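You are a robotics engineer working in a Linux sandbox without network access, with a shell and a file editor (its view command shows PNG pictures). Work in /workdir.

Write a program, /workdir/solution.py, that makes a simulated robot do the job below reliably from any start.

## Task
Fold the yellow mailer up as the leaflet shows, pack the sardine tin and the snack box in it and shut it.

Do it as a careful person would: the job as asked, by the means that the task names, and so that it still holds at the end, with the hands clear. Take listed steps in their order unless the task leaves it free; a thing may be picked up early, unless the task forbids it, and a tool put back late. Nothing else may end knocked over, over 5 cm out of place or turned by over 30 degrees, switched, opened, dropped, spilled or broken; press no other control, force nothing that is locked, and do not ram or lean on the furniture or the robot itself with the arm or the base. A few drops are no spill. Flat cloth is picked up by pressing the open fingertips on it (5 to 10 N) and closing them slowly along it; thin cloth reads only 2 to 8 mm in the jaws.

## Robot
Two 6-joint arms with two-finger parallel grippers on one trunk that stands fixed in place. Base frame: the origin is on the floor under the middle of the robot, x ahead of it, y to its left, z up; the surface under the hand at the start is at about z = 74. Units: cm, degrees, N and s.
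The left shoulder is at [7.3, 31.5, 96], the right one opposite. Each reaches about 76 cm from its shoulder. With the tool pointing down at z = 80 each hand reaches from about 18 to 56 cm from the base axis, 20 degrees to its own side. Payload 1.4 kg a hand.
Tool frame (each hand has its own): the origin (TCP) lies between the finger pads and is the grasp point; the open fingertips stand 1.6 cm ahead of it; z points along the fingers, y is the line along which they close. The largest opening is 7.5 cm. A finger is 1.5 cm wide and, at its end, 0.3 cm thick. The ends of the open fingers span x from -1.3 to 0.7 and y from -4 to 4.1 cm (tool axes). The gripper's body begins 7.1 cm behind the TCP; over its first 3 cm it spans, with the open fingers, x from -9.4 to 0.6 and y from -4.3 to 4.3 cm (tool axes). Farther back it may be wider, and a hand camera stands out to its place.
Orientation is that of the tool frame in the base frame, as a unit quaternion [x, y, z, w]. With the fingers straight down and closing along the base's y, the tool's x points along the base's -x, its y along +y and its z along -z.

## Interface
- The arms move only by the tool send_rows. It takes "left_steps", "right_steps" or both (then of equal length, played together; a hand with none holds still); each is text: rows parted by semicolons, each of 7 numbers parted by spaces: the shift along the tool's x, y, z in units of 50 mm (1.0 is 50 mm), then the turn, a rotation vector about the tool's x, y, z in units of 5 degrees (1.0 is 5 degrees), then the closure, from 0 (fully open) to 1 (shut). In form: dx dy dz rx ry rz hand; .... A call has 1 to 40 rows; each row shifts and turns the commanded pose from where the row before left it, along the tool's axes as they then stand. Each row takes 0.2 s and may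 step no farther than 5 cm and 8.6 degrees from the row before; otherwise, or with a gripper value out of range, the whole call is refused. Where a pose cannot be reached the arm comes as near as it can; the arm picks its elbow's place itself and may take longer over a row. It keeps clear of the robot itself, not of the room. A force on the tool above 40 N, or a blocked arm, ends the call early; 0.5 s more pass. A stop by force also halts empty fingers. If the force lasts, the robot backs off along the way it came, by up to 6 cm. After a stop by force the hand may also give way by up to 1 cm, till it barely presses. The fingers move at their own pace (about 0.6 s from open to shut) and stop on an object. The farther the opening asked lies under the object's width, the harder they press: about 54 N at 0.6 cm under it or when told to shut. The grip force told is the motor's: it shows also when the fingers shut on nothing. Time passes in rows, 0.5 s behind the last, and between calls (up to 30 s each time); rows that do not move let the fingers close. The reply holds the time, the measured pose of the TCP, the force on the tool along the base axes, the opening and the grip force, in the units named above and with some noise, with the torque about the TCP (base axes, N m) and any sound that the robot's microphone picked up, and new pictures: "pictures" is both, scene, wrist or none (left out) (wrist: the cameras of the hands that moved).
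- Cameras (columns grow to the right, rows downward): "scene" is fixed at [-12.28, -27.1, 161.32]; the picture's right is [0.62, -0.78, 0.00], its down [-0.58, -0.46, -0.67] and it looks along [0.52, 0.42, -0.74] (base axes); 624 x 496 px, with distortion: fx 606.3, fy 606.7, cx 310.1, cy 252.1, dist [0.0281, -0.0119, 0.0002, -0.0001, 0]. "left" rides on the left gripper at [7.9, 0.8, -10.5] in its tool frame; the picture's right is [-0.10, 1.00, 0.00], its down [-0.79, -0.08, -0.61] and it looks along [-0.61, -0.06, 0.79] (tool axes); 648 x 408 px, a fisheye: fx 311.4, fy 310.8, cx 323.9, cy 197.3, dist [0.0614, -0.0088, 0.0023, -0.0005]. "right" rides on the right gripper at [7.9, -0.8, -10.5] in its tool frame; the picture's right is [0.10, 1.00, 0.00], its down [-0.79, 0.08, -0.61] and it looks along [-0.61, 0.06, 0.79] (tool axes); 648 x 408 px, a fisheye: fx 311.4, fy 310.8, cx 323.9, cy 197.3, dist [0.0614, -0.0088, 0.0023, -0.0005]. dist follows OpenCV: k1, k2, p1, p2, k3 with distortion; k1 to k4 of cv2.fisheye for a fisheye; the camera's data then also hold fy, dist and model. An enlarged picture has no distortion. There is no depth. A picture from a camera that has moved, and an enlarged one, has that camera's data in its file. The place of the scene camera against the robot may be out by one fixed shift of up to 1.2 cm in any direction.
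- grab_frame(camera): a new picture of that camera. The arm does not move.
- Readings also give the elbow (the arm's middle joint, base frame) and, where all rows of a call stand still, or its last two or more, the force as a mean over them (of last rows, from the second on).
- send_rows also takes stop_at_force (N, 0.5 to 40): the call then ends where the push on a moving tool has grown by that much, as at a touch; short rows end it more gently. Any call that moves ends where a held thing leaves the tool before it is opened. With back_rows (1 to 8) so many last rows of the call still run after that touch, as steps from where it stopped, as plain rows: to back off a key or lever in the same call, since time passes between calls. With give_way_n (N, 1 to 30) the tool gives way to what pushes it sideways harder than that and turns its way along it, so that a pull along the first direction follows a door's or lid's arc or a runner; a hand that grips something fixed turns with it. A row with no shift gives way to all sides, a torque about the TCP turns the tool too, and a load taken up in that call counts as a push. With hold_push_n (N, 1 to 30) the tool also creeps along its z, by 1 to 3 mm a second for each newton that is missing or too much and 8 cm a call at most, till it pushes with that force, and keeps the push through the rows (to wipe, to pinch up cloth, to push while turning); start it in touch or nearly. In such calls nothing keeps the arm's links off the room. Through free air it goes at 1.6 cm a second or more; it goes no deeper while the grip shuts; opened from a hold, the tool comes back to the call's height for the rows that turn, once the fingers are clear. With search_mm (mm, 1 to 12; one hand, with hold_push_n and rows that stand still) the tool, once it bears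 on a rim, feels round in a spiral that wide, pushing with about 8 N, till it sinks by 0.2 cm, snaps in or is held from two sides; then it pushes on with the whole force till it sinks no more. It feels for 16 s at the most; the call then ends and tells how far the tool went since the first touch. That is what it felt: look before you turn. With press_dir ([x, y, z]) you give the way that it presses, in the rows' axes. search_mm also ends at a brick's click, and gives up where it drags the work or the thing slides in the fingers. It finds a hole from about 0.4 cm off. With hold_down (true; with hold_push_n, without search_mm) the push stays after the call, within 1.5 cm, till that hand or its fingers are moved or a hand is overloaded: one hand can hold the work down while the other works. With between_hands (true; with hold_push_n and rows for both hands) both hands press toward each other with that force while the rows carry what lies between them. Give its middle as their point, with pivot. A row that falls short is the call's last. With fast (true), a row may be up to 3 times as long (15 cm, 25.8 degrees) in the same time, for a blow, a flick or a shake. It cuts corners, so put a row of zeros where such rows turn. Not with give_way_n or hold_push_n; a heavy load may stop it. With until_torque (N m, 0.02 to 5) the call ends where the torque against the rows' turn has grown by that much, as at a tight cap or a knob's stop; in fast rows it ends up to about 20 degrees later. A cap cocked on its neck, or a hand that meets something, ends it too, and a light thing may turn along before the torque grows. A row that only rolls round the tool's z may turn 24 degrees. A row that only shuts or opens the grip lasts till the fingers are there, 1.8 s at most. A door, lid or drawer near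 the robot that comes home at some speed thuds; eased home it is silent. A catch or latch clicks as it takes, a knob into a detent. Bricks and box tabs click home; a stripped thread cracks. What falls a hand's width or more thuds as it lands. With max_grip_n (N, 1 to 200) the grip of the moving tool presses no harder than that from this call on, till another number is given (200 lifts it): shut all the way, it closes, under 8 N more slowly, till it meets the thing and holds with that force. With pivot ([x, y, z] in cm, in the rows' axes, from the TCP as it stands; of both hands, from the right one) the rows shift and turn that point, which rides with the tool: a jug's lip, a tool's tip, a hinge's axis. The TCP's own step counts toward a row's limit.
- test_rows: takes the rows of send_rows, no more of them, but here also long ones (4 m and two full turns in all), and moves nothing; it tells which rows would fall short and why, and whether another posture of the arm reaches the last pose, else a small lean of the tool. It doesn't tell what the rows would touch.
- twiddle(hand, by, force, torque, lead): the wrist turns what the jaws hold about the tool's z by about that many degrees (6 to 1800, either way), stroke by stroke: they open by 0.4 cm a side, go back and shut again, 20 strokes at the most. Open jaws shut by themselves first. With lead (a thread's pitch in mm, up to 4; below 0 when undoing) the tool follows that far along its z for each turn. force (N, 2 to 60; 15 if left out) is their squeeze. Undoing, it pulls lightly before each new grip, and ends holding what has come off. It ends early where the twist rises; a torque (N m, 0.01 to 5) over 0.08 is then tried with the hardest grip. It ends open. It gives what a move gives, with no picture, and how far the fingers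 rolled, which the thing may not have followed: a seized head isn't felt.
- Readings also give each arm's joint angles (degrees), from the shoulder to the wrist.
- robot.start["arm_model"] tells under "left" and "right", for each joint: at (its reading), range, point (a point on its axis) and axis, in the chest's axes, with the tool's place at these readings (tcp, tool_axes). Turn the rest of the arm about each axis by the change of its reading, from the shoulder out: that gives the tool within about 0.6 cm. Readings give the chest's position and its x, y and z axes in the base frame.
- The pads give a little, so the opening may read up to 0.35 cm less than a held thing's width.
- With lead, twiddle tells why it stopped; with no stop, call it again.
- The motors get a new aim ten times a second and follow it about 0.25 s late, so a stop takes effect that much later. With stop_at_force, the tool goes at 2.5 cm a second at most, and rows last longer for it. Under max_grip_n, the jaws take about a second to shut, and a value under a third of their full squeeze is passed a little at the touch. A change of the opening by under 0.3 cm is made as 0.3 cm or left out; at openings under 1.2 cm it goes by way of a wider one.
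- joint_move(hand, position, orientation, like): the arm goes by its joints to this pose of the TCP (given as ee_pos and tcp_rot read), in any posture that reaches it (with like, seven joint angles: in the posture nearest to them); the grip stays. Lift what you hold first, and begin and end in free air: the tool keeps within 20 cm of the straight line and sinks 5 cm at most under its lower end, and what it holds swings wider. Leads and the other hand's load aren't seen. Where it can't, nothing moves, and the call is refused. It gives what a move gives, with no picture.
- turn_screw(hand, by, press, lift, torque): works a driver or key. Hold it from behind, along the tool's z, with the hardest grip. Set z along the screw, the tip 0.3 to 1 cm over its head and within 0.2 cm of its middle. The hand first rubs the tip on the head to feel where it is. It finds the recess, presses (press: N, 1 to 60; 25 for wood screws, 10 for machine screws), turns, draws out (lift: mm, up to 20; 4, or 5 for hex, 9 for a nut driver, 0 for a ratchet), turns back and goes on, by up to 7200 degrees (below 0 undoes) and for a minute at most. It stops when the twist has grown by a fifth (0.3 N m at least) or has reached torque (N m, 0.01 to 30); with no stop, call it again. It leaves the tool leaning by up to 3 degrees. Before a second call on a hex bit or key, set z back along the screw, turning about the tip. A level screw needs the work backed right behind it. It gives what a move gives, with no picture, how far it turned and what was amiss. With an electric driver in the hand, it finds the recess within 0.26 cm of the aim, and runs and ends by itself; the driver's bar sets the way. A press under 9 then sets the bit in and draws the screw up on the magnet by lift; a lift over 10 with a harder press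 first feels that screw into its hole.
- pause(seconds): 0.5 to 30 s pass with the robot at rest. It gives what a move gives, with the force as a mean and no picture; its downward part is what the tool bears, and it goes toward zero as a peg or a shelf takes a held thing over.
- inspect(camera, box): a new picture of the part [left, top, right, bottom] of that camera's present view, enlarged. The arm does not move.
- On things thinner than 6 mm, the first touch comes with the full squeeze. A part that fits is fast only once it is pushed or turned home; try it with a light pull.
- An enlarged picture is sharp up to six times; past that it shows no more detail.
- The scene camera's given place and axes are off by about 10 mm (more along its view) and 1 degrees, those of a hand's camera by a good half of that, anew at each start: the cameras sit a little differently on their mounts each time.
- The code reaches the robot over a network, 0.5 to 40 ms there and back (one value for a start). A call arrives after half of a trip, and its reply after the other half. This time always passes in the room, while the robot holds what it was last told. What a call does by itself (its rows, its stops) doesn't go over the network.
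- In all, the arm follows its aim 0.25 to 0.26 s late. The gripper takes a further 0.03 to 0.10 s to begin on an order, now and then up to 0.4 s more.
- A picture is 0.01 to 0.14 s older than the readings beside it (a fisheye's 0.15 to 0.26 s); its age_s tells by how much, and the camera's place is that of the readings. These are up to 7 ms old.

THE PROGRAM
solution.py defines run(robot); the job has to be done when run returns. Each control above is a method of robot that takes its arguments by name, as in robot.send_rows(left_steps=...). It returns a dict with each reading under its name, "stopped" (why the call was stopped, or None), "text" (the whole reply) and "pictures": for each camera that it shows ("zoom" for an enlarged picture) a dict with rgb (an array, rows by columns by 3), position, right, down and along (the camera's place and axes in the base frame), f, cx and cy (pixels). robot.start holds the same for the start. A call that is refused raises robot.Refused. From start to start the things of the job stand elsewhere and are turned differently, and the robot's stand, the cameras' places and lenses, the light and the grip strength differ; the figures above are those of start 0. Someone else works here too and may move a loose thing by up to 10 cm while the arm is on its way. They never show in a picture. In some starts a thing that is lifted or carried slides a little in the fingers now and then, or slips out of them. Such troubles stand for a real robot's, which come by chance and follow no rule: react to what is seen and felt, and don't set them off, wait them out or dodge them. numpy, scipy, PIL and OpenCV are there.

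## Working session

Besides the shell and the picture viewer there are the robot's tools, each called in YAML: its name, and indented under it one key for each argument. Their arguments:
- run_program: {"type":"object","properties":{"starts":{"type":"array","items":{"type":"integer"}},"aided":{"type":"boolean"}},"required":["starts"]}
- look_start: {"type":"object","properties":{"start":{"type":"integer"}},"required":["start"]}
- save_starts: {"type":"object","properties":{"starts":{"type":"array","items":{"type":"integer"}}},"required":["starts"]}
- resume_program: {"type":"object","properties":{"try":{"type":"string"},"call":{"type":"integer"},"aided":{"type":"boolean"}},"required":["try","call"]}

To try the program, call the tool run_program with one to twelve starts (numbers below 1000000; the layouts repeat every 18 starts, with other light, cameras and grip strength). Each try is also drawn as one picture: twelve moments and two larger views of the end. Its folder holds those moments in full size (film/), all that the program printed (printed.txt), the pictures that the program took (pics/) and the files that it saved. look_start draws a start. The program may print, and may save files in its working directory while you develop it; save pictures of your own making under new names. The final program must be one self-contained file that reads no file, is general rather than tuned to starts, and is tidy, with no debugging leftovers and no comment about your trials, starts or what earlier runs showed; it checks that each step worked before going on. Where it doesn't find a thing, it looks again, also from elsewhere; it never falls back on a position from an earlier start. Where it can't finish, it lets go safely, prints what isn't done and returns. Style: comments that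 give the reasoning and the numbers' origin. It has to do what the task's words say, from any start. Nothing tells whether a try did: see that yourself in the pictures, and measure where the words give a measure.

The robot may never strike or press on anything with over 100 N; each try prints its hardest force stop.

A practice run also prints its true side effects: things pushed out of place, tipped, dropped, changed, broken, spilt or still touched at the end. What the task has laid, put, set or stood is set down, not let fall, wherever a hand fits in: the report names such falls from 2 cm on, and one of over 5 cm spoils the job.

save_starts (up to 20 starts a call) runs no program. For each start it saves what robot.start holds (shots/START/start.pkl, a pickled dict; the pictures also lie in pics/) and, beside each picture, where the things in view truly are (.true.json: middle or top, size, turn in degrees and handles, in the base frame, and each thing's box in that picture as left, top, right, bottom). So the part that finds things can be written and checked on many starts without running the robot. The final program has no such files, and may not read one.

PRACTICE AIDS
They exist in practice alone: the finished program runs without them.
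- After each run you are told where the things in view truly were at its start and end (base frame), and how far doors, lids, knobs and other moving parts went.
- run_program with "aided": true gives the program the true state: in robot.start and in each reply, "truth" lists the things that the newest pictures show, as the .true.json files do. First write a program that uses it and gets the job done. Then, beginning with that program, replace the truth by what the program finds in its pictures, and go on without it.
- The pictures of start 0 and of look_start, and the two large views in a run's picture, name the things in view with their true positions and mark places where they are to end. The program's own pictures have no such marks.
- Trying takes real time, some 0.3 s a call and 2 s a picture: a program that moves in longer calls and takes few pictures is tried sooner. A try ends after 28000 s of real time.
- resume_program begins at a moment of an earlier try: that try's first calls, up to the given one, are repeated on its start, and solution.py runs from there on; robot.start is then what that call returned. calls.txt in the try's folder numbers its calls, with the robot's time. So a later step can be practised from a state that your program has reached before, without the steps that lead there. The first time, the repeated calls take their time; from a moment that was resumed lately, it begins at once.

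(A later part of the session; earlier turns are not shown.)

```bash
cd /workdir && wc -l src/*.py dev/h.py dev/exp.py && cat dev/h.py && cat solution.py
```

```text
  324 src/p1_base.py
   55 src/p2_box.py
  287 src/p3_vision.py
  190 src/p4_ways.py
  768 src/p5_job.py
   96 dev/h.py
   17 dev/exp.py
 1737 total
"""harness: logging, truth, save/resume"""
import sol,pickle,sys,time,os
from sol import *
np.set_printoptions(suppress=True,precision=2,linewidth=220)
AB={'front wall':'FW','back wall':'BW','lid':'L','tuck flap':'T'}
for s_ in('left','right'):
    for n_,k_ in(('front ear','FE'),('back ear','BE'),('outer wall','O'),('wall top','P'),('inner wall','I'),('lid wing','W')): AB[f'{s_} {n_}']=s_[0]+k_
class Dev(Job):
    quiet=False
    def __init__(s,robot,load=None):
        s.f=open('log.txt','w');s.n=0;s.truth={};s.now={};s.note(robot.start);s.start=int(os.getcwd().split('start')[-1])
        if load:
            s.robot,s.reply,s.clicks=robot,robot.start,0
            vars(s).update(pickle.load(open(f'/workdir/runs/{load[0]:03d}_start{s.start}/{load[1]}.state','rb')));s.note(robot.start)
            for a in s.arms: a.update(robot.start)
        else: super().__init__(robot)
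    def save(s,name):
        pickle.dump({k:v for k,v in {**vars(s),'views':[]}.items() if k not in('robot','reply','f','start')},open(f'{name}.state','wb'));s.log('SAVED',name,s.n)
    def run(s,first=0,last=99):
        for i,(name,f,*a) in enumerate(s.steps()):
            if first<=i<=last:
                s.save(i)
                if not s.attempt(name,f,*a): s.log('GAVE UP',name);break
                if 'pack' in name: s.log('SHOWN',round(s.shown))
        else: s.save(min(last,i)+1);s.log('DONE')
        if last==99:
            for a in s.arms: s.withdraw(a)
            s.look_from_scene();s.log('END',' '.join(f"{AB.get(n,n)}{t['now']:.0f}" for n,t in sorted(s.truth.items()) if 'now' in t and abs(t['now']-90)>2.5),'t',round(s.reply['time']))
    def attempt(s,name,f,*a):
        def g(*a):
            try: f(*a)
            except Trouble as e:
                import traceback;s.log('TROUBLE',name,'|',str(e)[:110],[f'{t.name}:{t.lineno}' for t in traceback.extract_tb(e.__traceback__)[1:3]]);raise
        return super().attempt(name,g,*a)
    def log(s,*a): print(*a,file=s.f,flush=True)
    def note(s,r):
        if 'truth' in r: s.now={t['name'].replace('yellow mailer ',''):t for t in r['truth']};s.truth.update(s.now)
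    def call(s,control,**k):
        r=super().call(control,**k);s.n+=1;s.note(r)
        x=[l for l in r['text'].split('\n') if l and not l.startswith(('time','left_','right_','chest','left joints','right joints','stops so far','stopped in','picture','taken','left:','right:','scene:','zoom:'))]
        s.extra=getattr(s,'extra',[])+([r['stopped']] if r.get('stopped') else [])+[l[:150] for l in x];return r
    def truebox(s):
        t=s.truth['yellow mailer'];return s.gauge@flat(*t['centre'][:2],t['yaw']+90)
    def state(s):
        o=' '.join(f"{AB.get(n,n)}{t['now']:.0f}" for n,t in sorted(s.now.items()) if 'now' in t and abs(t['now'])>1.5 and not(n[0] in'lr' and n!='lid' and abs(t['now']-90)<2.6))
        t=s.now.get('yellow mailer')
        if t and s.box is not None:
            D=inv(s.box)@s.truebox();o+=f" dM({D[0,3]:.1f},{D[1,3]:.1f},{heading(D):.0f})"+(f"t{t['tilt']}" if t['tilt'] else '')
        for n in('sardine tin','snack box'):
            if n in s.now:
                c=np.array(s.now[n]['centre']);k='_'+n
                if length(c-getattr(s,k,c*0))>1: o+=f" {n[:3]}{c.round(1).tolist()},{s.now[n]['yaw']:.0f}";setattr(s,k,c)
        return o
    def move(s,plan,**k):
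        try: return super().move(plan,**k)
        finally:
            f=sys._getframe(1)
            while f.f_code.co_name in('go','fly','travel','move','settle','jaws','reach'): f=f.f_back
            if f.f_code.co_name!='look': s.show(f'{f.f_code.co_name}:{f.f_lineno}',plan)
    def jaws(s,arm,*a):
        super().jaws(arm,*a);s.show('jaws',[arm])
    def show(s,tag,arms=()):
        o='';B=s.box if s.box is not None else np.eye(4)
        for a in arms:
            p=apply(inv(B)@a.true(),a.aim.pt);e=p-apply(inv(B),a.aim.point);F=B[:3,:3].T@s.reply[a.name+'_force']
            o+=f" {a.name[0].upper()}({p[0]:.1f},{p[1]:.1f},{p[2]:.1f})"+(f"e({e[0]:.1f},{e[1]:.1f},{e[2]:.1f})" if length(e)>.35 else '')+(f"F({F[0]:.0f},{F[1]:.0f},{F[2]:.0f})" if length(F)>5 else '')+f" o{a.opening}"
        s.log(f"#{s.n} {tag} t{s.reply['time']:.0f}{o} | {s.state()}",*s.extra);s.extra=[]
    def look(s,arm):
        v=super().look(arm);pickle.dump(dict(lens=v.lens,camera=v.camera,box=s.box,truth=s.truth,q=arm.q,angles=s.angles,gauge=s.gauge,tag=sys._getframe(1).f_code.co_name),open(f'v{s.n:03d}_{arm.name[0]}.pkl','wb'));return v
    def snap(s,name,c=(0,0,3),half=25):
        v=s.look_from_scene();p=apply(s.box,c);u=v.project(p);k=half*v.lens['f']/length(p-v.camera[:3,3])
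        r=s.call('inspect',camera='scene',box=[int(b) for b in(max(0,u[0]-k),max(0,u[1]-k*.8),min(624,u[0]+k),min(496,u[1]+k*.8))]);cv2.imwrite(f's{s.n:03d}_{name}.png',r['pictures']['zoom']['rgb'][:,:,::-1])
    def cam(s,arm,name):
        v=s.look(arm);cv2.imwrite(f's{s.n:03d}_{name}.png',v.lens['rgb'][:,:,::-1]);return v
    def trueangles(s):
        M={'front wall':'front','back wall':'back','lid':'lid','tuck flap':'tuck'}
        for a in('left','right'):
            for n,k in(('front ear',)*2,('back ear',)*2,('outer wall','outer'),('wall top','top'),('inner wall','inner'),('lid wing','wing')): M[f'{a} {n}']=f'{a} {k}'
        return {M[n]:t['now'] for n,t in s.truth.items() if n in M}
    cheat=False;gauge=np.eye(4)
    def measure(s,view,loose):
        b0=s.box;A0=dict(s.angles);r=super().measure(view,loose)
        if 'yellow mailer' not in s.truth: return r
        T=s.trueangles();D=inv(s.truebox())@s.box;D0=inv(s.truebox())@b0
        s.log(f"  MEASURE err({D[0,3]:.2f},{D[1,3]:.2f},{heading(D):.1f}) prior({D0[0,3]:.1f},{D0[1,3]:.1f},{heading(D0):.0f})",*[f"{n} {A0[n]:.0f}>{s.angles[n]:.1f}/{T.get(n,-99):.1f}" for n in loose],s.fit.count,round(s.fit.share,2),'' if r else 'REJECTED')
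        if s.cheat:
            if length(D[:2,3])>.8 or abs(heading(D))>3: s.box=s.truebox();s.log('  CHEAT box')
            for n in loose:
                if n in T and abs(T[n]-s.angles[n])>4: s.angles[n]=T[n];s.log('  CHEAT',n)
        return r
    def survey(s,v):
        t=time.process_time();super().survey(v);s.gauge=np.eye(4);D=inv(s.truebox())@s.box if s.truth else np.eye(4)
        s.log('SURVEY',[sum(v.arm is a and bool(v.blank) for v in s.views) for a in s.arms],'rms',calibrate.rms.round(2),'err',D[:2,3],round(heading(D),1),'cpu',round(time.process_time()-t))
        if s.truth: s.gauge=s.box@inv(s.truebox())@s.gauge
    def measure_room(s):
        super().measure_room();s.log('ROOM',{k:int(v) for k,v in s.room.items()});pickle.dump(([(v.lens,v.camera) for v in s.views],s.box,s.items,s.truth,s.free),open('room.pkl','wb'))
import sys,importlib,traceback
sys.path.insert(0,'/workdir/dev')
def run(robot):
    for m in('sol','h','exp'): sys.modules.pop(m,None)
    import exp
    try: exp.run(robot)
    except Exception: open('log.txt','a').write(traceback.format_exc()[-900:])
```

```bash
cd /workdir && cat src/p1_base.py
```

```text
from collections import namedtuple
from contextlib import suppress
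from itertools import product

import cv2
import numpy as np
from scipy.ndimage import map_coordinates
from scipy.optimize import least_squares
from scipy.spatial.transform import Rotation

TABLE = 74.0


class Trouble(Exception):
    """A step did not turn out as it should."""


# ---------------------------------------------------------------- poses (cm, degrees)

def sind(a):
    return np.sin(np.radians(a))


def cosd(a):
    return np.cos(np.radians(a))


def rot(x=0.0, y=0.0, z=0.0):
    return cv2.Rodrigues(np.radians([x, y, z]))[0]


def rotvec(R):
    return Rotation.from_matrix(R[:3, :3]).as_rotvec(degrees=True)


def pose(p=(0, 0, 0), R=np.eye(3)):
    T = np.eye(4)
    T[:3, :3], T[:3, 3] = R, p
    return T


def inv(T):
    return pose(-T[:3, :3].T @ T[:3, 3], T[:3, :3].T)


def apply(T, points):
    return np.asarray(points, float) @ T[:3, :3].T + T[:3, 3]


def twist(x):
    return pose(x[:3], rot(*x[3:]))


def flat(x, y, heading, z=TABLE):
    return pose([x, y, z], rot(z=heading))


def heading(T):
    return np.degrees(np.arctan2(T[1, 0], T[0, 0]))


def about(point, R):
    """The turn R about an axis through the point."""
    return pose(point, R) @ pose(-np.asarray(point, float))


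def length(v):
    return np.linalg.norm(v, axis=-1)


# ---------------------------------------------------------------- the arms

TIP = np.array([0.1, 0, 1.6])           # middle of the fingers' ends, in the tool frame
DOWN = np.diag([-1.0, 1, -1])           # fingers straight down, closing along y
MIRROR = np.diag([1.0, -1, 1, 1])

# Links as robot.start["arm_model"] shows them: yaw, shoulder, elbow, wrist pitch, wrist side, roll.
UPPER_ARM, FOREARM, WRIST, ELBOW_KINK = 26.4, 25.22, 7.4, 13.76
HAND = np.array([4.44, 0, 16.64])
# A joint's motor yields to a load (80 N m/rad in the arm, 10 in the wrist), in degrees per N m.
GIVE = np.degrees(1 / np.array([80, 80, 80, 10, 10, 10.0]))
# What the readings don't show, as expected value and spread: six joint offsets, the camera's
# seat, the arm's seat on the chest, and each joint's flex behind its motor in degrees per N m.
FIT_MEAN = np.r_[np.zeros(16), -1.4, 0, 0, 0.09, 0.08, 0.83, 1.5, 0.7]
FIT_SPREAD = np.r_[[1.5] * 6, [0.5] * 3, [0.9] * 3, [0.5] * 3, [0.7] * 3, 1e-3, 0.03, 0.04, 0.15, 0.3, 0.3]
# The joints' friction: so many degrees a joint stops short of its command.
FRICTION = np.array([0.12, 0.23, 0.22, 0.14, 0.15, 0.13])
MOST_TRIM = np.array([2.5, 2.5, 2.5, 7, 7, 5])          # degrees; about 8 N at the fingertips


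def chain(sign, q):
    """Tool pose, and each joint's point and axis, at the joint angles q."""
    T, points, axes = pose([6, 30 * sign, 96]), [], []
    for offset, k, angle in (((0, 0, 0), 2, q[0]), ((2, 0, 0), 1, q[1]), ((0, 0, UPPER_ARM), 1, q[2] - ELBOW_KINK),
                             ((0, 0, FOREARM), 1, q[3] + ELBOW_KINK), ((0, 0, WRIST), 0, -q[4]), ((0, 0, 0), 2, q[5])):
        link, i, j = pose(offset), (k + 1) % 3, (k + 2) % 3
        link[i, i] = link[j, j] = cosd(angle)
        link[j, i] = sind(angle)
        link[i, j] = -link[j, i]
        T = T @ link
        points.append(T[:3, 3])
        axes.append(T[:3, k] * (-1 if k == 0 else 1))
    return T @ pose(HAND), np.array(points), np.array(axes)


def joints(sign, T):
    """Joint angles (elbow up) for a tool pose, and the degrees left to the nearest limit."""
    x, z = T[:3, 0], T[:3, 2]
    wrist = apply(T, -HAND) - [6, 30 * sign, 96]
    yaw = np.arctan2(wrist[1], wrist[0])
    ahead, aside = np.array([np.cos(yaw), np.sin(yaw), 0]), np.array([-np.sin(yaw), np.cos(yaw), 0])
    pitch = np.arctan2(z @ ahead, z[2]) % (2 * np.pi)
    r, h = wrist @ ahead - 2 - WRIST * np.sin(pitch), wrist[2] - WRIST * np.cos(pitch)
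    span = np.hypot(r, h)
    elbow = np.arccos(np.clip((span ** 2 - UPPER_ARM ** 2 - FOREARM ** 2) / (2 * UPPER_ARM * FOREARM), -1, 1))
    shoulder = np.arctan2(r, h) - np.arctan2(FOREARM * np.sin(elbow), UPPER_ARM + FOREARM * np.cos(elbow))
    x0 = ahead * np.cos(pitch) - [0, 0, np.sin(pitch)]
    q = np.degrees([yaw, shoulder, elbow, pitch - shoulder - elbow, np.arcsin(np.clip(z @ aside, -1, 1)),
                    np.arctan2(x @ np.cross(z, x0), x @ x0)]) + [0, 0, ELBOW_KINK, -ELBOW_KINK, 0, 0]
    return q, min(88 - abs(q[3]), 88 - abs(q[4]), 118 - abs(q[5]), 175 - q[2], 118 - q[1], 88 + q[1],
                  (UPPER_ARM + FOREARM - span) * 10)


def weight_torques(T, points, axes):
    """The arm's own weight at each joint (N m), less its usual value, which the offsets take up."""
    centres = np.r_[(points[1:4] + points[2:5]) / 2, [apply(T, [-4, 0, -11])]]
    carried = np.array([1.2, 0.9, 0.45, 0.8]) * (np.array([1, 2, 3, 5]) >= np.arange(6)[:, None])   # kg
    lever = carried @ centres - carried.sum(1)[:, None] * points
    return 0.098 * (lever[:, 0] * axes[:, 1] - lever[:, 1] * axes[:, 0]) - [0, 11, 6, 0, 0, 0]


class Way:
    """A pose of the tool, with the jaws' gap and the force that the tool is to exert at its point pt."""

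    def __init__(self, T, gap=None, force=(0, 0, 0), pt=TIP, torque=(0, 0, 0)):
        self.T, self.gap = T, gap
        self.force, self.pt, self.torque = (np.array(v, float) for v in (force, pt, torque))

    @property
    def point(self):
        return apply(self.T, self.pt)

    def but(self, **changes):
        return Way(**{**vars(self), **changes})

    def moved(self, frame):
        return Way(frame @ self.T, self.gap, frame[:3, :3] @ self.force, self.pt, frame[:3, :3] @ self.torque)

    def mirrored(self):
        m = np.array([1, -1, 1])
        return Way(MIRROR @ self.T @ MIRROR, self.gap, m * self.force, m * self.pt, -m * self.torque)

    def toward(self, goal, t):
        """Part way to the goal: its point goes straight while the tool turns evenly."""
        R = self.T[:3, :3] @ rot(*t * rotvec(inv(self.T) @ goal.T))
        mix = [a + t * (b - a) for a, b in ((apply(self.T, goal.pt), goal.point), (self.force, goal.force),
                                            (self.torque, goal.torque), (self.gap, goal.gap), (self.pt, goal.pt))]
        return Way(pose(mix[0] - R @ goal.pt, R), mix[3], mix[1], mix[4], mix[2])


def way(point, R, gap=None, force=(0, 0, 0), pt=TIP):
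    """The tool turned by R with its point pt at the given point."""
    return Way(pose(np.asarray(point, float) - R @ np.asarray(pt, float), R), gap, force, pt)


class Arm:
    """What is known of one arm. Poses are true ones, except 'read' and 'command'."""

    def __init__(self, name, reply):
        self.name, self.sign = name, 1 if name == "left" else -1
        self.fit = FIT_MEAN.copy()
        self.update(reply)
        self.mount = inv(self.read) @ camera_pose(reply["pictures"][name])
        self.rest_here(self.opening)

    def update(self, reply):
        self.read = pose(reply[self.name + "_ee_pos"], Rotation.from_quat(reply[self.name + "_tcp_rot"]).as_matrix())
        self.opening = reply[self.name + "_opening"]
        self.q = joints(self.sign, self.read)[0]

    def rest_here(self, gap):
        self.command, self.lead, self.trim = self.read, np.zeros(6), np.zeros(6)
        self.aim = Way(self.true(), gap)
        self.aim_q = self.q

    def refit(self, fit):
        self.fit = fit
        self.aim = self.aim.but(T=self.model(self.aim_q, weight_torques(*chain(self.sign, self.aim_q)), fit))

    def seat(self, fit):
        root = np.array([6, 30 * self.sign, 92])
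        return pose(root) @ twist(fit[12:18]) @ pose(-root)

    def model(self, q, torques, fit):
        return self.seat(fit) @ chain(self.sign, q + fit[:6] + fit[18:] * torques)[0]

    def true(self):
        """Where the tool is. The wrist's lag behind its command tells the load that bends it further."""
        lag = joints(self.sign, self.command)[0] - self.q - FRICTION * self.lead
        load = lag / GIVE * [0, 0, 0, 1, 1, 1]
        return self.model(self.q, weight_torques(*chain(self.sign, self.q)) - load, self.fit)

    def camera(self):
        return self.true() @ self.mount @ twist(self.fit[6:12])

    def margin(self, w):
        return joints(self.sign, inv(self.seat(self.fit)) @ w.T)[1]

    def correct(self, gain):
        """Trims the command by a share of what the tool lacks to its aim, and tells that in cm."""
        now, seat = self.true(), inv(self.seat(self.fit))
        lack = joints(self.sign, seat @ self.aim.T)[0] - joints(self.sign, seat @ now)[0]
        self.trim = np.clip(self.trim + gain * lack, -MOST_TRIM, MOST_TRIM)
        return max(length(apply(now, self.aim.pt) - self.aim.point), 0.15 * length(rotvec(inv(now) @ self.aim.T)))

    def readings_for(self, w):
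        """The joints' readings when the tool is at w and exerts its force, and the load on each joint."""
        q = joints(self.sign, inv(self.seat(self.fit)) @ w.T)[0]
        T, points, axes = chain(self.sign, q)
        load = (axes * (np.cross(apply(T, w.pt) - points, w.force) / 100 + w.torque)).sum(1)
        return q - self.fit[:6] - self.fit[18:] * (weight_torques(T, points, axes) - load), load

    def rows_to(self, w):
        """Rows that take the tool to w. The command leads by the load's give and by the friction."""
        q, load = self.readings_for(w)
        self.lead = np.clip(self.lead + (q - self.aim_q) / 0.3, -1, 1)
        goal = chain(self.sign, q + GIVE * load + FRICTION * self.lead + self.trim)[0]
        if joints(self.sign, goal)[1] < min(0.5, joints(self.sign, self.command)[1] - 0.3):
            raise Trouble(f"the {self.name} arm can't reach there")
        step = inv(self.command) @ goal
        self.command, self.aim, self.aim_q = goal, w, q
        return step


class Rig:
    """Both arms, moved together along lists of ways."""

    def __init__(self, robot):
        self.robot, self.reply, self.clicks = robot, robot.start, 0
        self.left, self.right = self.arms = [Arm(name, robot.start) for name in ("left", "right")]

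    def call(self, control, **arguments):
        try:
            reply = getattr(self.robot, control)(**arguments)
        except self.robot.Refused as refusal:
            for arm in self.arms:
                arm.rest_here(arm.aim.gap)
            raise Trouble(f"{control} was refused: {refusal}") from None
        self.clicks += reply["text"].count("click")
        if "left_ee_pos" in reply:
            self.reply = reply
            for arm in self.arms:
                arm.update(reply)
        return reply

    def move(self, plan, step=3.0, turn=6.0, still=0, **options):
        """plan: {arm: way or ways}, played together, at most step cm and turn degrees a row."""
        plan = {arm: ways if isinstance(ways, list) else [ways] for arm, ways in plan.items()}
        before = {arm: dict(vars(arm)) for arm in plan}
        rows = {arm: [] for arm in plan}
        try:
            for i in range(max(map(len, plan.values()))):
                self.add_leg({arm: ways[min(i, len(ways) - 1)] for arm, ways in plan.items()}, step, turn, rows)
        except Trouble:
            for arm in plan:
                vars(arm).update(before[arm])
            raise
        for arm in plan:
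            rows[arm] += [self.row(np.eye(4), arm.aim.gap)] * still
        for first in range(0, len(rows[arm]), 40):
            reply = self.call("send_rows", **{arm.name + "_steps": ";".join(text[first:first + 40])
                                              for arm, text in rows.items()}, **options)
            if reply["stopped"] or "out of reach" in reply["text"]:
                for arm in plan:
                    arm.rest_here(arm.aim.gap)
                raise Trouble(reply["stopped"] or "an arm could not go on")

    def fly(self, arm, ways):
        """Fast, through free air: straight, or by the joints where a straight line would leave their ranges."""
        path, seat, shares = [arm.aim.but(force=[0, 0, 0], torque=[0, 0, 0])], arm.seat(arm.fit), np.arange(1, 8) / 8
        for w in ways if isinstance(ways, list) else [ways]:
            last, w = path[-1], w.but(gap=path[-1].gap if w.gap is None else w.gap)
            if min(arm.margin(last.toward(w, t)) for t in shares) < min(4, arm.margin(last), arm.margin(w)):
                a, b = (joints(arm.sign, inv(seat) @ v.T)[0] for v in (last, w))
                path += [Way(seat @ chain(arm.sign, a + t * (b - a))[0], w.gap) for t in shares]
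            path.append(w)
        arm.trim = np.zeros(6)
        self.move({arm: path[1:]}, step=4, turn=8)

    def settle(self, plan, tries=3, within=0.15, gain=0.7, **options):
        """As move, and then makes up for what friction and loads keep the tools short of their aims."""
        for _ in range(tries):
            self.move(plan, **options)
            plan = {arm: arm.aim for arm in plan}
            if max([arm.correct(gain) for arm in plan]) < within:
                break

    def jaws(self, arm, gap, force=200):
        """Opens or shuts the jaws, and waits till they stand still: under a light grip they are slow."""
        arm.aim = arm.aim.but(gap=gap)
        for _ in range(5):
            before = arm.opening
            self.call("send_rows", **{arm.name + "_steps": self.row(np.eye(4), gap)}, max_grip_n=force)
            if min(abs(arm.opening - before), abs(arm.opening - gap)) < 0.1:
                return

    def add_leg(self, goals, step, turn, rows):
        starts = {arm: arm.aim for arm in goals}
        goals = {arm: w if w.gap is not None else w.but(gap=arm.aim.gap) for arm, w in goals.items()}
        count = max(max(length(w.point - apply(starts[arm].T, w.pt)) / step,
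                        length(rotvec(inv(starts[arm].T) @ w.T)) / turn) for arm, w in goals.items())
        count = max(1, int(np.ceil(count - 1e-6)))
        for k in range(1, count + 1):
            steps = {arm: arm.rows_to(starts[arm].toward(w, k / count)) for arm, w in goals.items()}
            # A change of the lead may make a row too long (5 cm, 8.6 degrees): it is split.
            parts = 1 + int(max(max(length(D[:3, 3]) / 4.9, length(rotvec(D)) / 8.5) for D in steps.values()))
            for arm, D in steps.items():
                R = rot(*rotvec(D) / parts)
                rows[arm] += [self.row(pose(np.linalg.matrix_power(R.T, n) @ D[:3, 3] / parts, R), arm.aim.gap)
                              for n in range(parts)]

    @staticmethod
    def row(step, gap):
        return " ".join(f"{v:.6f}" for v in (*step[:3, 3] / 5, *rotvec(step) / 5, np.clip(1 - gap / 7.5, 0, 1)))
```

```bash
cd /workdir && cat src/p2_box.py src/p4_ways.py
```

```text
# ---------------------------------------------------------------- the mailer
# Its frame: origin under the middle of the floor, X toward the lid, Y to the left. The sizes
# are measured on the flat blank; a crease turns about the middle of the card's thickness.

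CARD = 0.3
HALF_X, RIM, LID_CREASE, TUCK_CREASE = 6.15, 6.4, 12.44, 24.36


def symmetric(half):
    return half + [(x, -y) for x, y in half[::-1] if y]


# name: (parent, a point of the crease, direction away from the crease, outline)
PANELS = {
    "floor": (None, (0, 0), (1, 0), symmetric([(-HALF_X, 10.32), (HALF_X, 10.32)])),
    "front": ("floor", (-HALF_X, 0), (-1, 0),
              symmetric([(-11.31, 0), (-11.45, 0.55), (-11.85, 0.95), (-12.4, 1.1), (-12.4, 10.03), (-HALF_X, 10.03)])),
    "back": ("floor", (HALF_X, 0), (1, 0), symmetric([(HALF_X, 10.03), (LID_CREASE, 10.03)])),
    "lid": ("back", (LID_CREASE, 0), (1, 0), symmetric([(LID_CREASE, 9.25), (TUCK_CREASE, 9.25)])),
    "tuck": ("lid", (TUCK_CREASE, 0), (1, 0),
             symmetric([(TUCK_CREASE, 8.76), (28.0, 8.75), (28.75, 8.57), (29.49, 8.09), (29.93, 7.4), (30.12, 6.65)])),
}
SIDE_PANELS = {
    "front ear": ("front", (-HALF_X, 10), [(-12.19, 10), (-11.96, 13.25), (-10.6, 15.71), (-6.85, 15.71),
                                           (-6.47, 15.35), (-6.47, 10)]),
    "back ear": ("back", (HALF_X, 10), [(6.47, 10), (6.47, 15.35), (6.85, 15.71), (10.66, 15.71), (12.04, 13.25),
                                        (12.25, 10)]),
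    "outer": ("floor", (0, 10.32), [(-6.3, 10.32), (-6.3, 16.65), (6.3, 16.65), (6.3, 10.32)]),
    "top": ("outer", (0, 16.63), [(-5.87, 16.63), (-5.87, 17.31), (5.87, 17.31), (5.87, 16.63)]),
    "inner": ("top", (0, 17.31), [(-5.87, 17.31), (-5.57, 23.37), (-4.55, 23.37), (-4.4, 23.75), (-2.1, 23.75),
                                  (-1.95, 23.37), (1.95, 23.37), (2.1, 23.75), (4.4, 23.75), (4.55, 23.37),
                                  (5.57, 23.37), (5.87, 17.31)]),
    "wing": ("lid", (LID_CREASE, 9.21), [(12.7, 9.21), (12.9, 10.15), (13.29, 11.03), (13.99, 11.91), (15.04, 12.86),
                                         (16.49, 13.85), (17.8, 14.59), (21.88, 14.59), (23.74, 9.21)]),
}
PANELS.update({f"{side} {name}": (f"{side} {parent}" if parent in SIDE_PANELS else parent, (x, sign * y), (0, sign),
                                  [(a, sign * b) for a, b in outline])
               for side, sign in (("left", 1), ("right", -1))
               for name, (parent, (x, y), outline) in SIDE_PANELS.items()})


def fold(angles):
    """For each panel, the motion that takes it from its place in the flat blank to its folded place."""
    placed = {None: np.eye(4)}
    for name, (parent, crease, (dx, dy), _) in PANELS.items():
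        a = angles.get(name, 0)
        placed[name] = placed[parent] @ about([*crease, CARD / 2], rot(a * dy, -a * dx)) if a else placed[parent]
    return placed


def on_panel(name, angles, x, y, off=0.0):
    """The point (x, y) of the flat blank when folded, off cm away from the panel's outer face."""
    return apply(fold(angles)[name], [x, y, -off])


# ---------------------------------------------------------------- strokes
# All in the mailer's frame and for the left hand; the right hand's are their mirror images.

def across(lean=0.0, pitch=0.0):
    """Jaws closing along X. The wrist leans to the hand's own side and, by pitch, toward the lid."""
    return rot(y=pitch) @ rot(-lean) @ rot(z=-90) @ DOWN


def along(lean=0.0, pitch=0.0):
    """The same with the jaws closing along Y."""
    return rot(-lean) @ rot(y=pitch) @ DOWN


def slanted(elevation, azimuth=0.0, spin=0.0):
    """Fingers coming in low from the side, the wrist swung toward the front by azimuth."""
    return rot(z=azimuth) @ along(90 - elevation) @ rot(z=-spin)


def finger(gap, side, x=0.1):
    """The inner edge of one finger's end. For across, side 1 is the finger nearer the lid."""
    return [x, side * gap / 2, 1.6]


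def rolled(angle):
    """The floor tipped up about the back crease."""
    return about([HALF_X, 0, CARD / 2], rot(y=angle))


def heeled(angle):
    """The mailer tipped about the floor's edge on the hand's own side, which lifts the other side."""
    return about([0, 10.32, 0], rot(-angle))


def overlook(swing, y=0, distance=20):
    """The camera looks at the whole mailer from 30 cm away, from the side and by swing from the front."""
    return way([1, y, 5], rot(z=swing) @ across(28), 7.5, pt=[-2, 0, distance]).but(pt=TIP)


def beside():
    """High beside the mailer: the way from one stroke to the next leads through here."""
    return way([-2, 27, 14], rot(z=30) @ across(30), 3)


def pinch(pitch, x=-5.4, z=CARD, gap=7.5, press=0):
    """One fingertip on the floor next to the front crease, the other beyond the front wall's edge."""
    return way([x, 3, z], across(0, pitch), gap, [0, 0, -press], finger(gap, 1))


def wall_grip(angle, gap=None, back=0.0):
    """The front wall between the pads. The hand leans to its own side to leave the middle free."""
    return way([-HALF_X, 4.2 + back * sind(42), 2.55 + back * cosd(42)], across(42), gap).moved(
        about([-HALF_X, 0, CARD / 2], rot(y=angle - 90)))


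def lid_push(angle, r, y, off, elevation, azimuth):
    """Shut fingers behind the lid, r cm from the back crease."""
    return way(on_panel("back", {"back": angle}, HALF_X + r, y, off), slanted(elevation, azimuth), 0)


# They go in flat under the wing and stand up as the lid comes over; the last column is the
# angle to which the holding hand leans the front wall meanwhile, to keep out of the lid's way.
LID_PUSH = [(50, 15, 9.8, 1.5, 17, 0, 105), (75, 14.3, 8.8, 1, 20, 3, 105), (100, 13, 8, 0.7, 28, 6, 90),
            (115, 12, 7.5, 0.6, 40, 8, 75), (128, 11, 7.5, 0.5, 52, 10, 60), (138, 9.6, 7.5, 0.4, 58, 10, 50),
            (147, 8.5, 7.5, 0.3, 62, 10, 46)]


def back_ear_push(wall, angle, u, r, off, azimuth):
    """Shut fingers on the back ear, u cm from its crease and r cm above the floor."""
    point = on_panel("left back ear", {"back": wall, "left back ear": angle}, HALF_X + r, 10 + u, off)
    return way(point, slanted(30, azimuth, 10), 0)


def front_ear_push(angle, u, off, azimuth):
    point = on_panel("left front ear", {"front": 90, "left front ear": angle}, -HALF_X - 3, 10 + u, off)
    return way(point, slanted(42, azimuth, -90), 0)


# A crease keeps a little over half of its greatest bend, so the ears go to 160 to stay at 90.
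# The back ear is pushed low down, where the push doesn't bend its wall back.
BACK_EAR = [(0, 8, 1.5, 1.8, 2), (0, 4.2, 1.5, 1.8, 2), (30, 4.2, 1.5, 0.8, 10), (60, 4.2, 1.5, 0.6, 18),
            (90, 4.2, 1.4, 0.4, 25), (120, 4.2, 1.4, 0.3, 28), (145, 4.3, 1.4, 0.4, 30), (160, 4.4, 1.4, 0.5, 32)]
FRONT_EAR = [(0, 8, 1.6, 5), (0, 4, 1.6, 5), (30, 4.1, 0.6, 5), (60, 4.2, 0.6, 3), (90, 4.2, 0.6, 0),
             (120, 4.2, 0.5, -3), (145, 4.3, 0.4, -6), (160, 4.4, 0.3, -8)]


def side_push(outer, over, u, off, lean, gap, pitch, x):
    """The leading finger under the inner wall, u cm from its crease; over is the bend of both top creases."""
    top = min(0.72 * over, 92)
    point = on_panel("left inner", {"left outer": outer, "left top": top, "left inner": over - top}, x, 17.31 + u, off)
    return way(point, along(lean, pitch), gap, [0, 0, -3 * (over > 80)], finger(gap, -1))


# The shut fingers raise the side; then they open, so that the trailing one stays outside the
# outer wall while the leading one draws the inner wall over and down.
SIDE_PUSH = [(20, 0, 4.4, 1.5, 55, 0, -22, 1), (40, 0, 4.5, 0.7, 55, 0, -28, 1.5), (65, 0, 4.6, 0.3, 52, 0, -38, 2.2),
             (92, 0, 4.6, 0.1, 46, 3, -45, 2.5), (90, 35, 4.6, 0.1, 40, 6, -45, 2.5), (90, 65, 4.6, 0, 32, 7, -45, 2.5),
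             (90, 90, 4.6, 0, 25, 7.2, -45, 2.5), (90, 112, 4.7, 0, 18, 6.5, -45, 2.5),
             (90, 135, 4.9, 0, 10, 5, -45, 2.5), (90, 152, 5.2, 0, 3, 3.8, -45, 2.5)]


def side_catch(y):
    """For a side that has been bent before: the trailing finger raises the outer wall, the other passes over."""
    return way([2.5, y, 3.8], along(52, -45), 7.5, pt=finger(7.5, 1))


def side_grip(gap, z, y=9.9, press=0, pt=TIP):
    """The jaws astride the doubled side wall, so low that the palm lies just over its top."""
    return way([2.5, y, z], along(0, -45), gap).but(force=[0, 0, -press], pt=pt)


PALM = [0.6, 0, -7.1]


def wing_push(angle, u, off, gap, lid=0, push=0):
    """The finger nearer the front leads the wing round; the lid gives way by the angle lid meanwhile."""
    point = on_panel("left wing", {"back": 88.5, "lid": lid, "left wing": angle}, LID_CREASE + 5.2, 9.21 + u, off)
    return way(point, across(72), gap, [-push * cosd(angle), -push * sind(angle), 0], finger(gap, -1))


WING_PUSH = [(0, 8, 1.6, 5), (0, 4, 1.6, 5), (20, 4.2, 0.3, 6, 13, 4), (45, 4.2, 0.3, 7, 16, 4), (70, 4.2, 0.3, 7.5, 11, 4),
             (95, 4.1, 0.3, 7.5, 3, 4), (120, 4, 0.2, 6.2, 0, 4), (145, 4, 0.1, 4.2, 0, 4)]


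def wing_pinch(gap):
    """The wing and the lid between the pads."""
    return way([6.3, 5.2, 11.6], across(72), gap)


def backstop(push=0.0):
    """Shut fingers behind the back wall, so that the mailer can't slide away from the lid's hand."""
    return way([6.9, 1.2, 3.1], slanted(20), 0, [-push, 0, 0])


def lid_angles(lid, tuck=0):
    return {"back": 89.5, "lid": lid, "tuck": tuck}


def tuck_grip(angle, gap=None, back=0.0):
    """The tuck flap of the upright lid between the pads, turned to the angle."""
    lying = way([TUCK_CREASE + 3.3 + back * sind(35), 5.3 + back * cosd(35), CARD / 2], rot(y=90) @ across(55) @ rot(z=180), gap)
    return lying.moved(fold(lid_angles(0, angle))["tuck"]).but(torque=[0, -0.2 * angle / 80, 0])


HINGE = np.array([6.2, 0, 6.44])        # a point of the lid's crease


def on_tuck(lid, tuck, u=4.1, off=0.0):
    return on_panel("tuck", lid_angles(lid, tuck), TUCK_CREASE + u, -3, off)


def tuck_push(lid, tuck, pitch, gap, off=0.0):
    """The front fingertip alone on the tuck flap, with most of the force that both creases (up to 0.22 N m) ask for."""
    normal = np.interp(tuck, [41, 80, 110], [0, 16, 22]) / 4.1
    lengthwise = (np.interp(lid, [0, 20, 70], [0, 16, 22]) - normal * (4.1 + 11.92 * cosd(tuck))) / (11.92 * sind(tuck))
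    force = rot(y=-lid - tuck) @ [-normal, 0, lengthwise]
    return way(on_tuck(lid, tuck, off=off), across(25, pitch), gap, 0.75 * force, finger(gap, -1, 0.6))


# The lid gives way while the flap bends; along these pairs of angles the fingertip doesn't slide.
# The rear finger keeps off the lid so far: it would squeeze a blunt corner out of the jaws.
TUCK_PUSH = [(10, 45, -26, 7.5), (20, 50, -23, 7.5), (29, 56, -20, 7.5), (35, 66, -17, 7.5), (39, 80, -15, 7.2),
             (42, 94, -14, 6.8), (44, 106, -13, 6.4)]


def corner_pinch(lid, tuck):
    """The front fingertip on the tuck flap and the rear one on the lid."""
    d = on_panel("lid", lid_angles(lid, tuck), TUCK_CREASE - 4.5, -3) - on_tuck(lid, tuck)
    return way(on_tuck(lid, tuck), across(25, -np.degrees(np.arctan2(d[2], d[0]))), length(d), [1.5, 0, -2], finger(length(d), -1, 0.6))


def edge_lift(lid, tuck, ahead=0.0, above=0.0):
    """The front finger's pad under the end of the tuck flap."""
    return way(on_tuck(lid, tuck, 5.76) + [-ahead, 0, above], across(25, -45), 7.5, pt=[0.1, -3.75, -0.2])


def lid_drive(lid, x, z, gap, press):
    """The front fingertip waits at the rim while the hand pitches, so that the rear one takes the lid down."""
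    height = CARD / 2 - (x - HALF_X) * cosd(lid - 0.5) - (z - 6.44) * sind(lid - 0.5)
    pitch = np.degrees(np.arccos(np.clip(height / gap, -1, 1))) - lid
    return way([x, -3, z], across(25, pitch), gap, [0, 0, -press], finger(gap, -1, 0.6))


DRIVE = [(75, -5.6, 7, 6, 2), (81, -6.2, 6.9, 6.3, 3), (85, -6.8, 6.6, 7.2, 3), (89, -7, 6.3, 7.5, 3)]


def lid_press(press, z=6.6):
    """Both fingertips on the shut lid, near its front edge."""
    return way([-3.5, 0, z], across(15), 2, [0, 0, -press])
```

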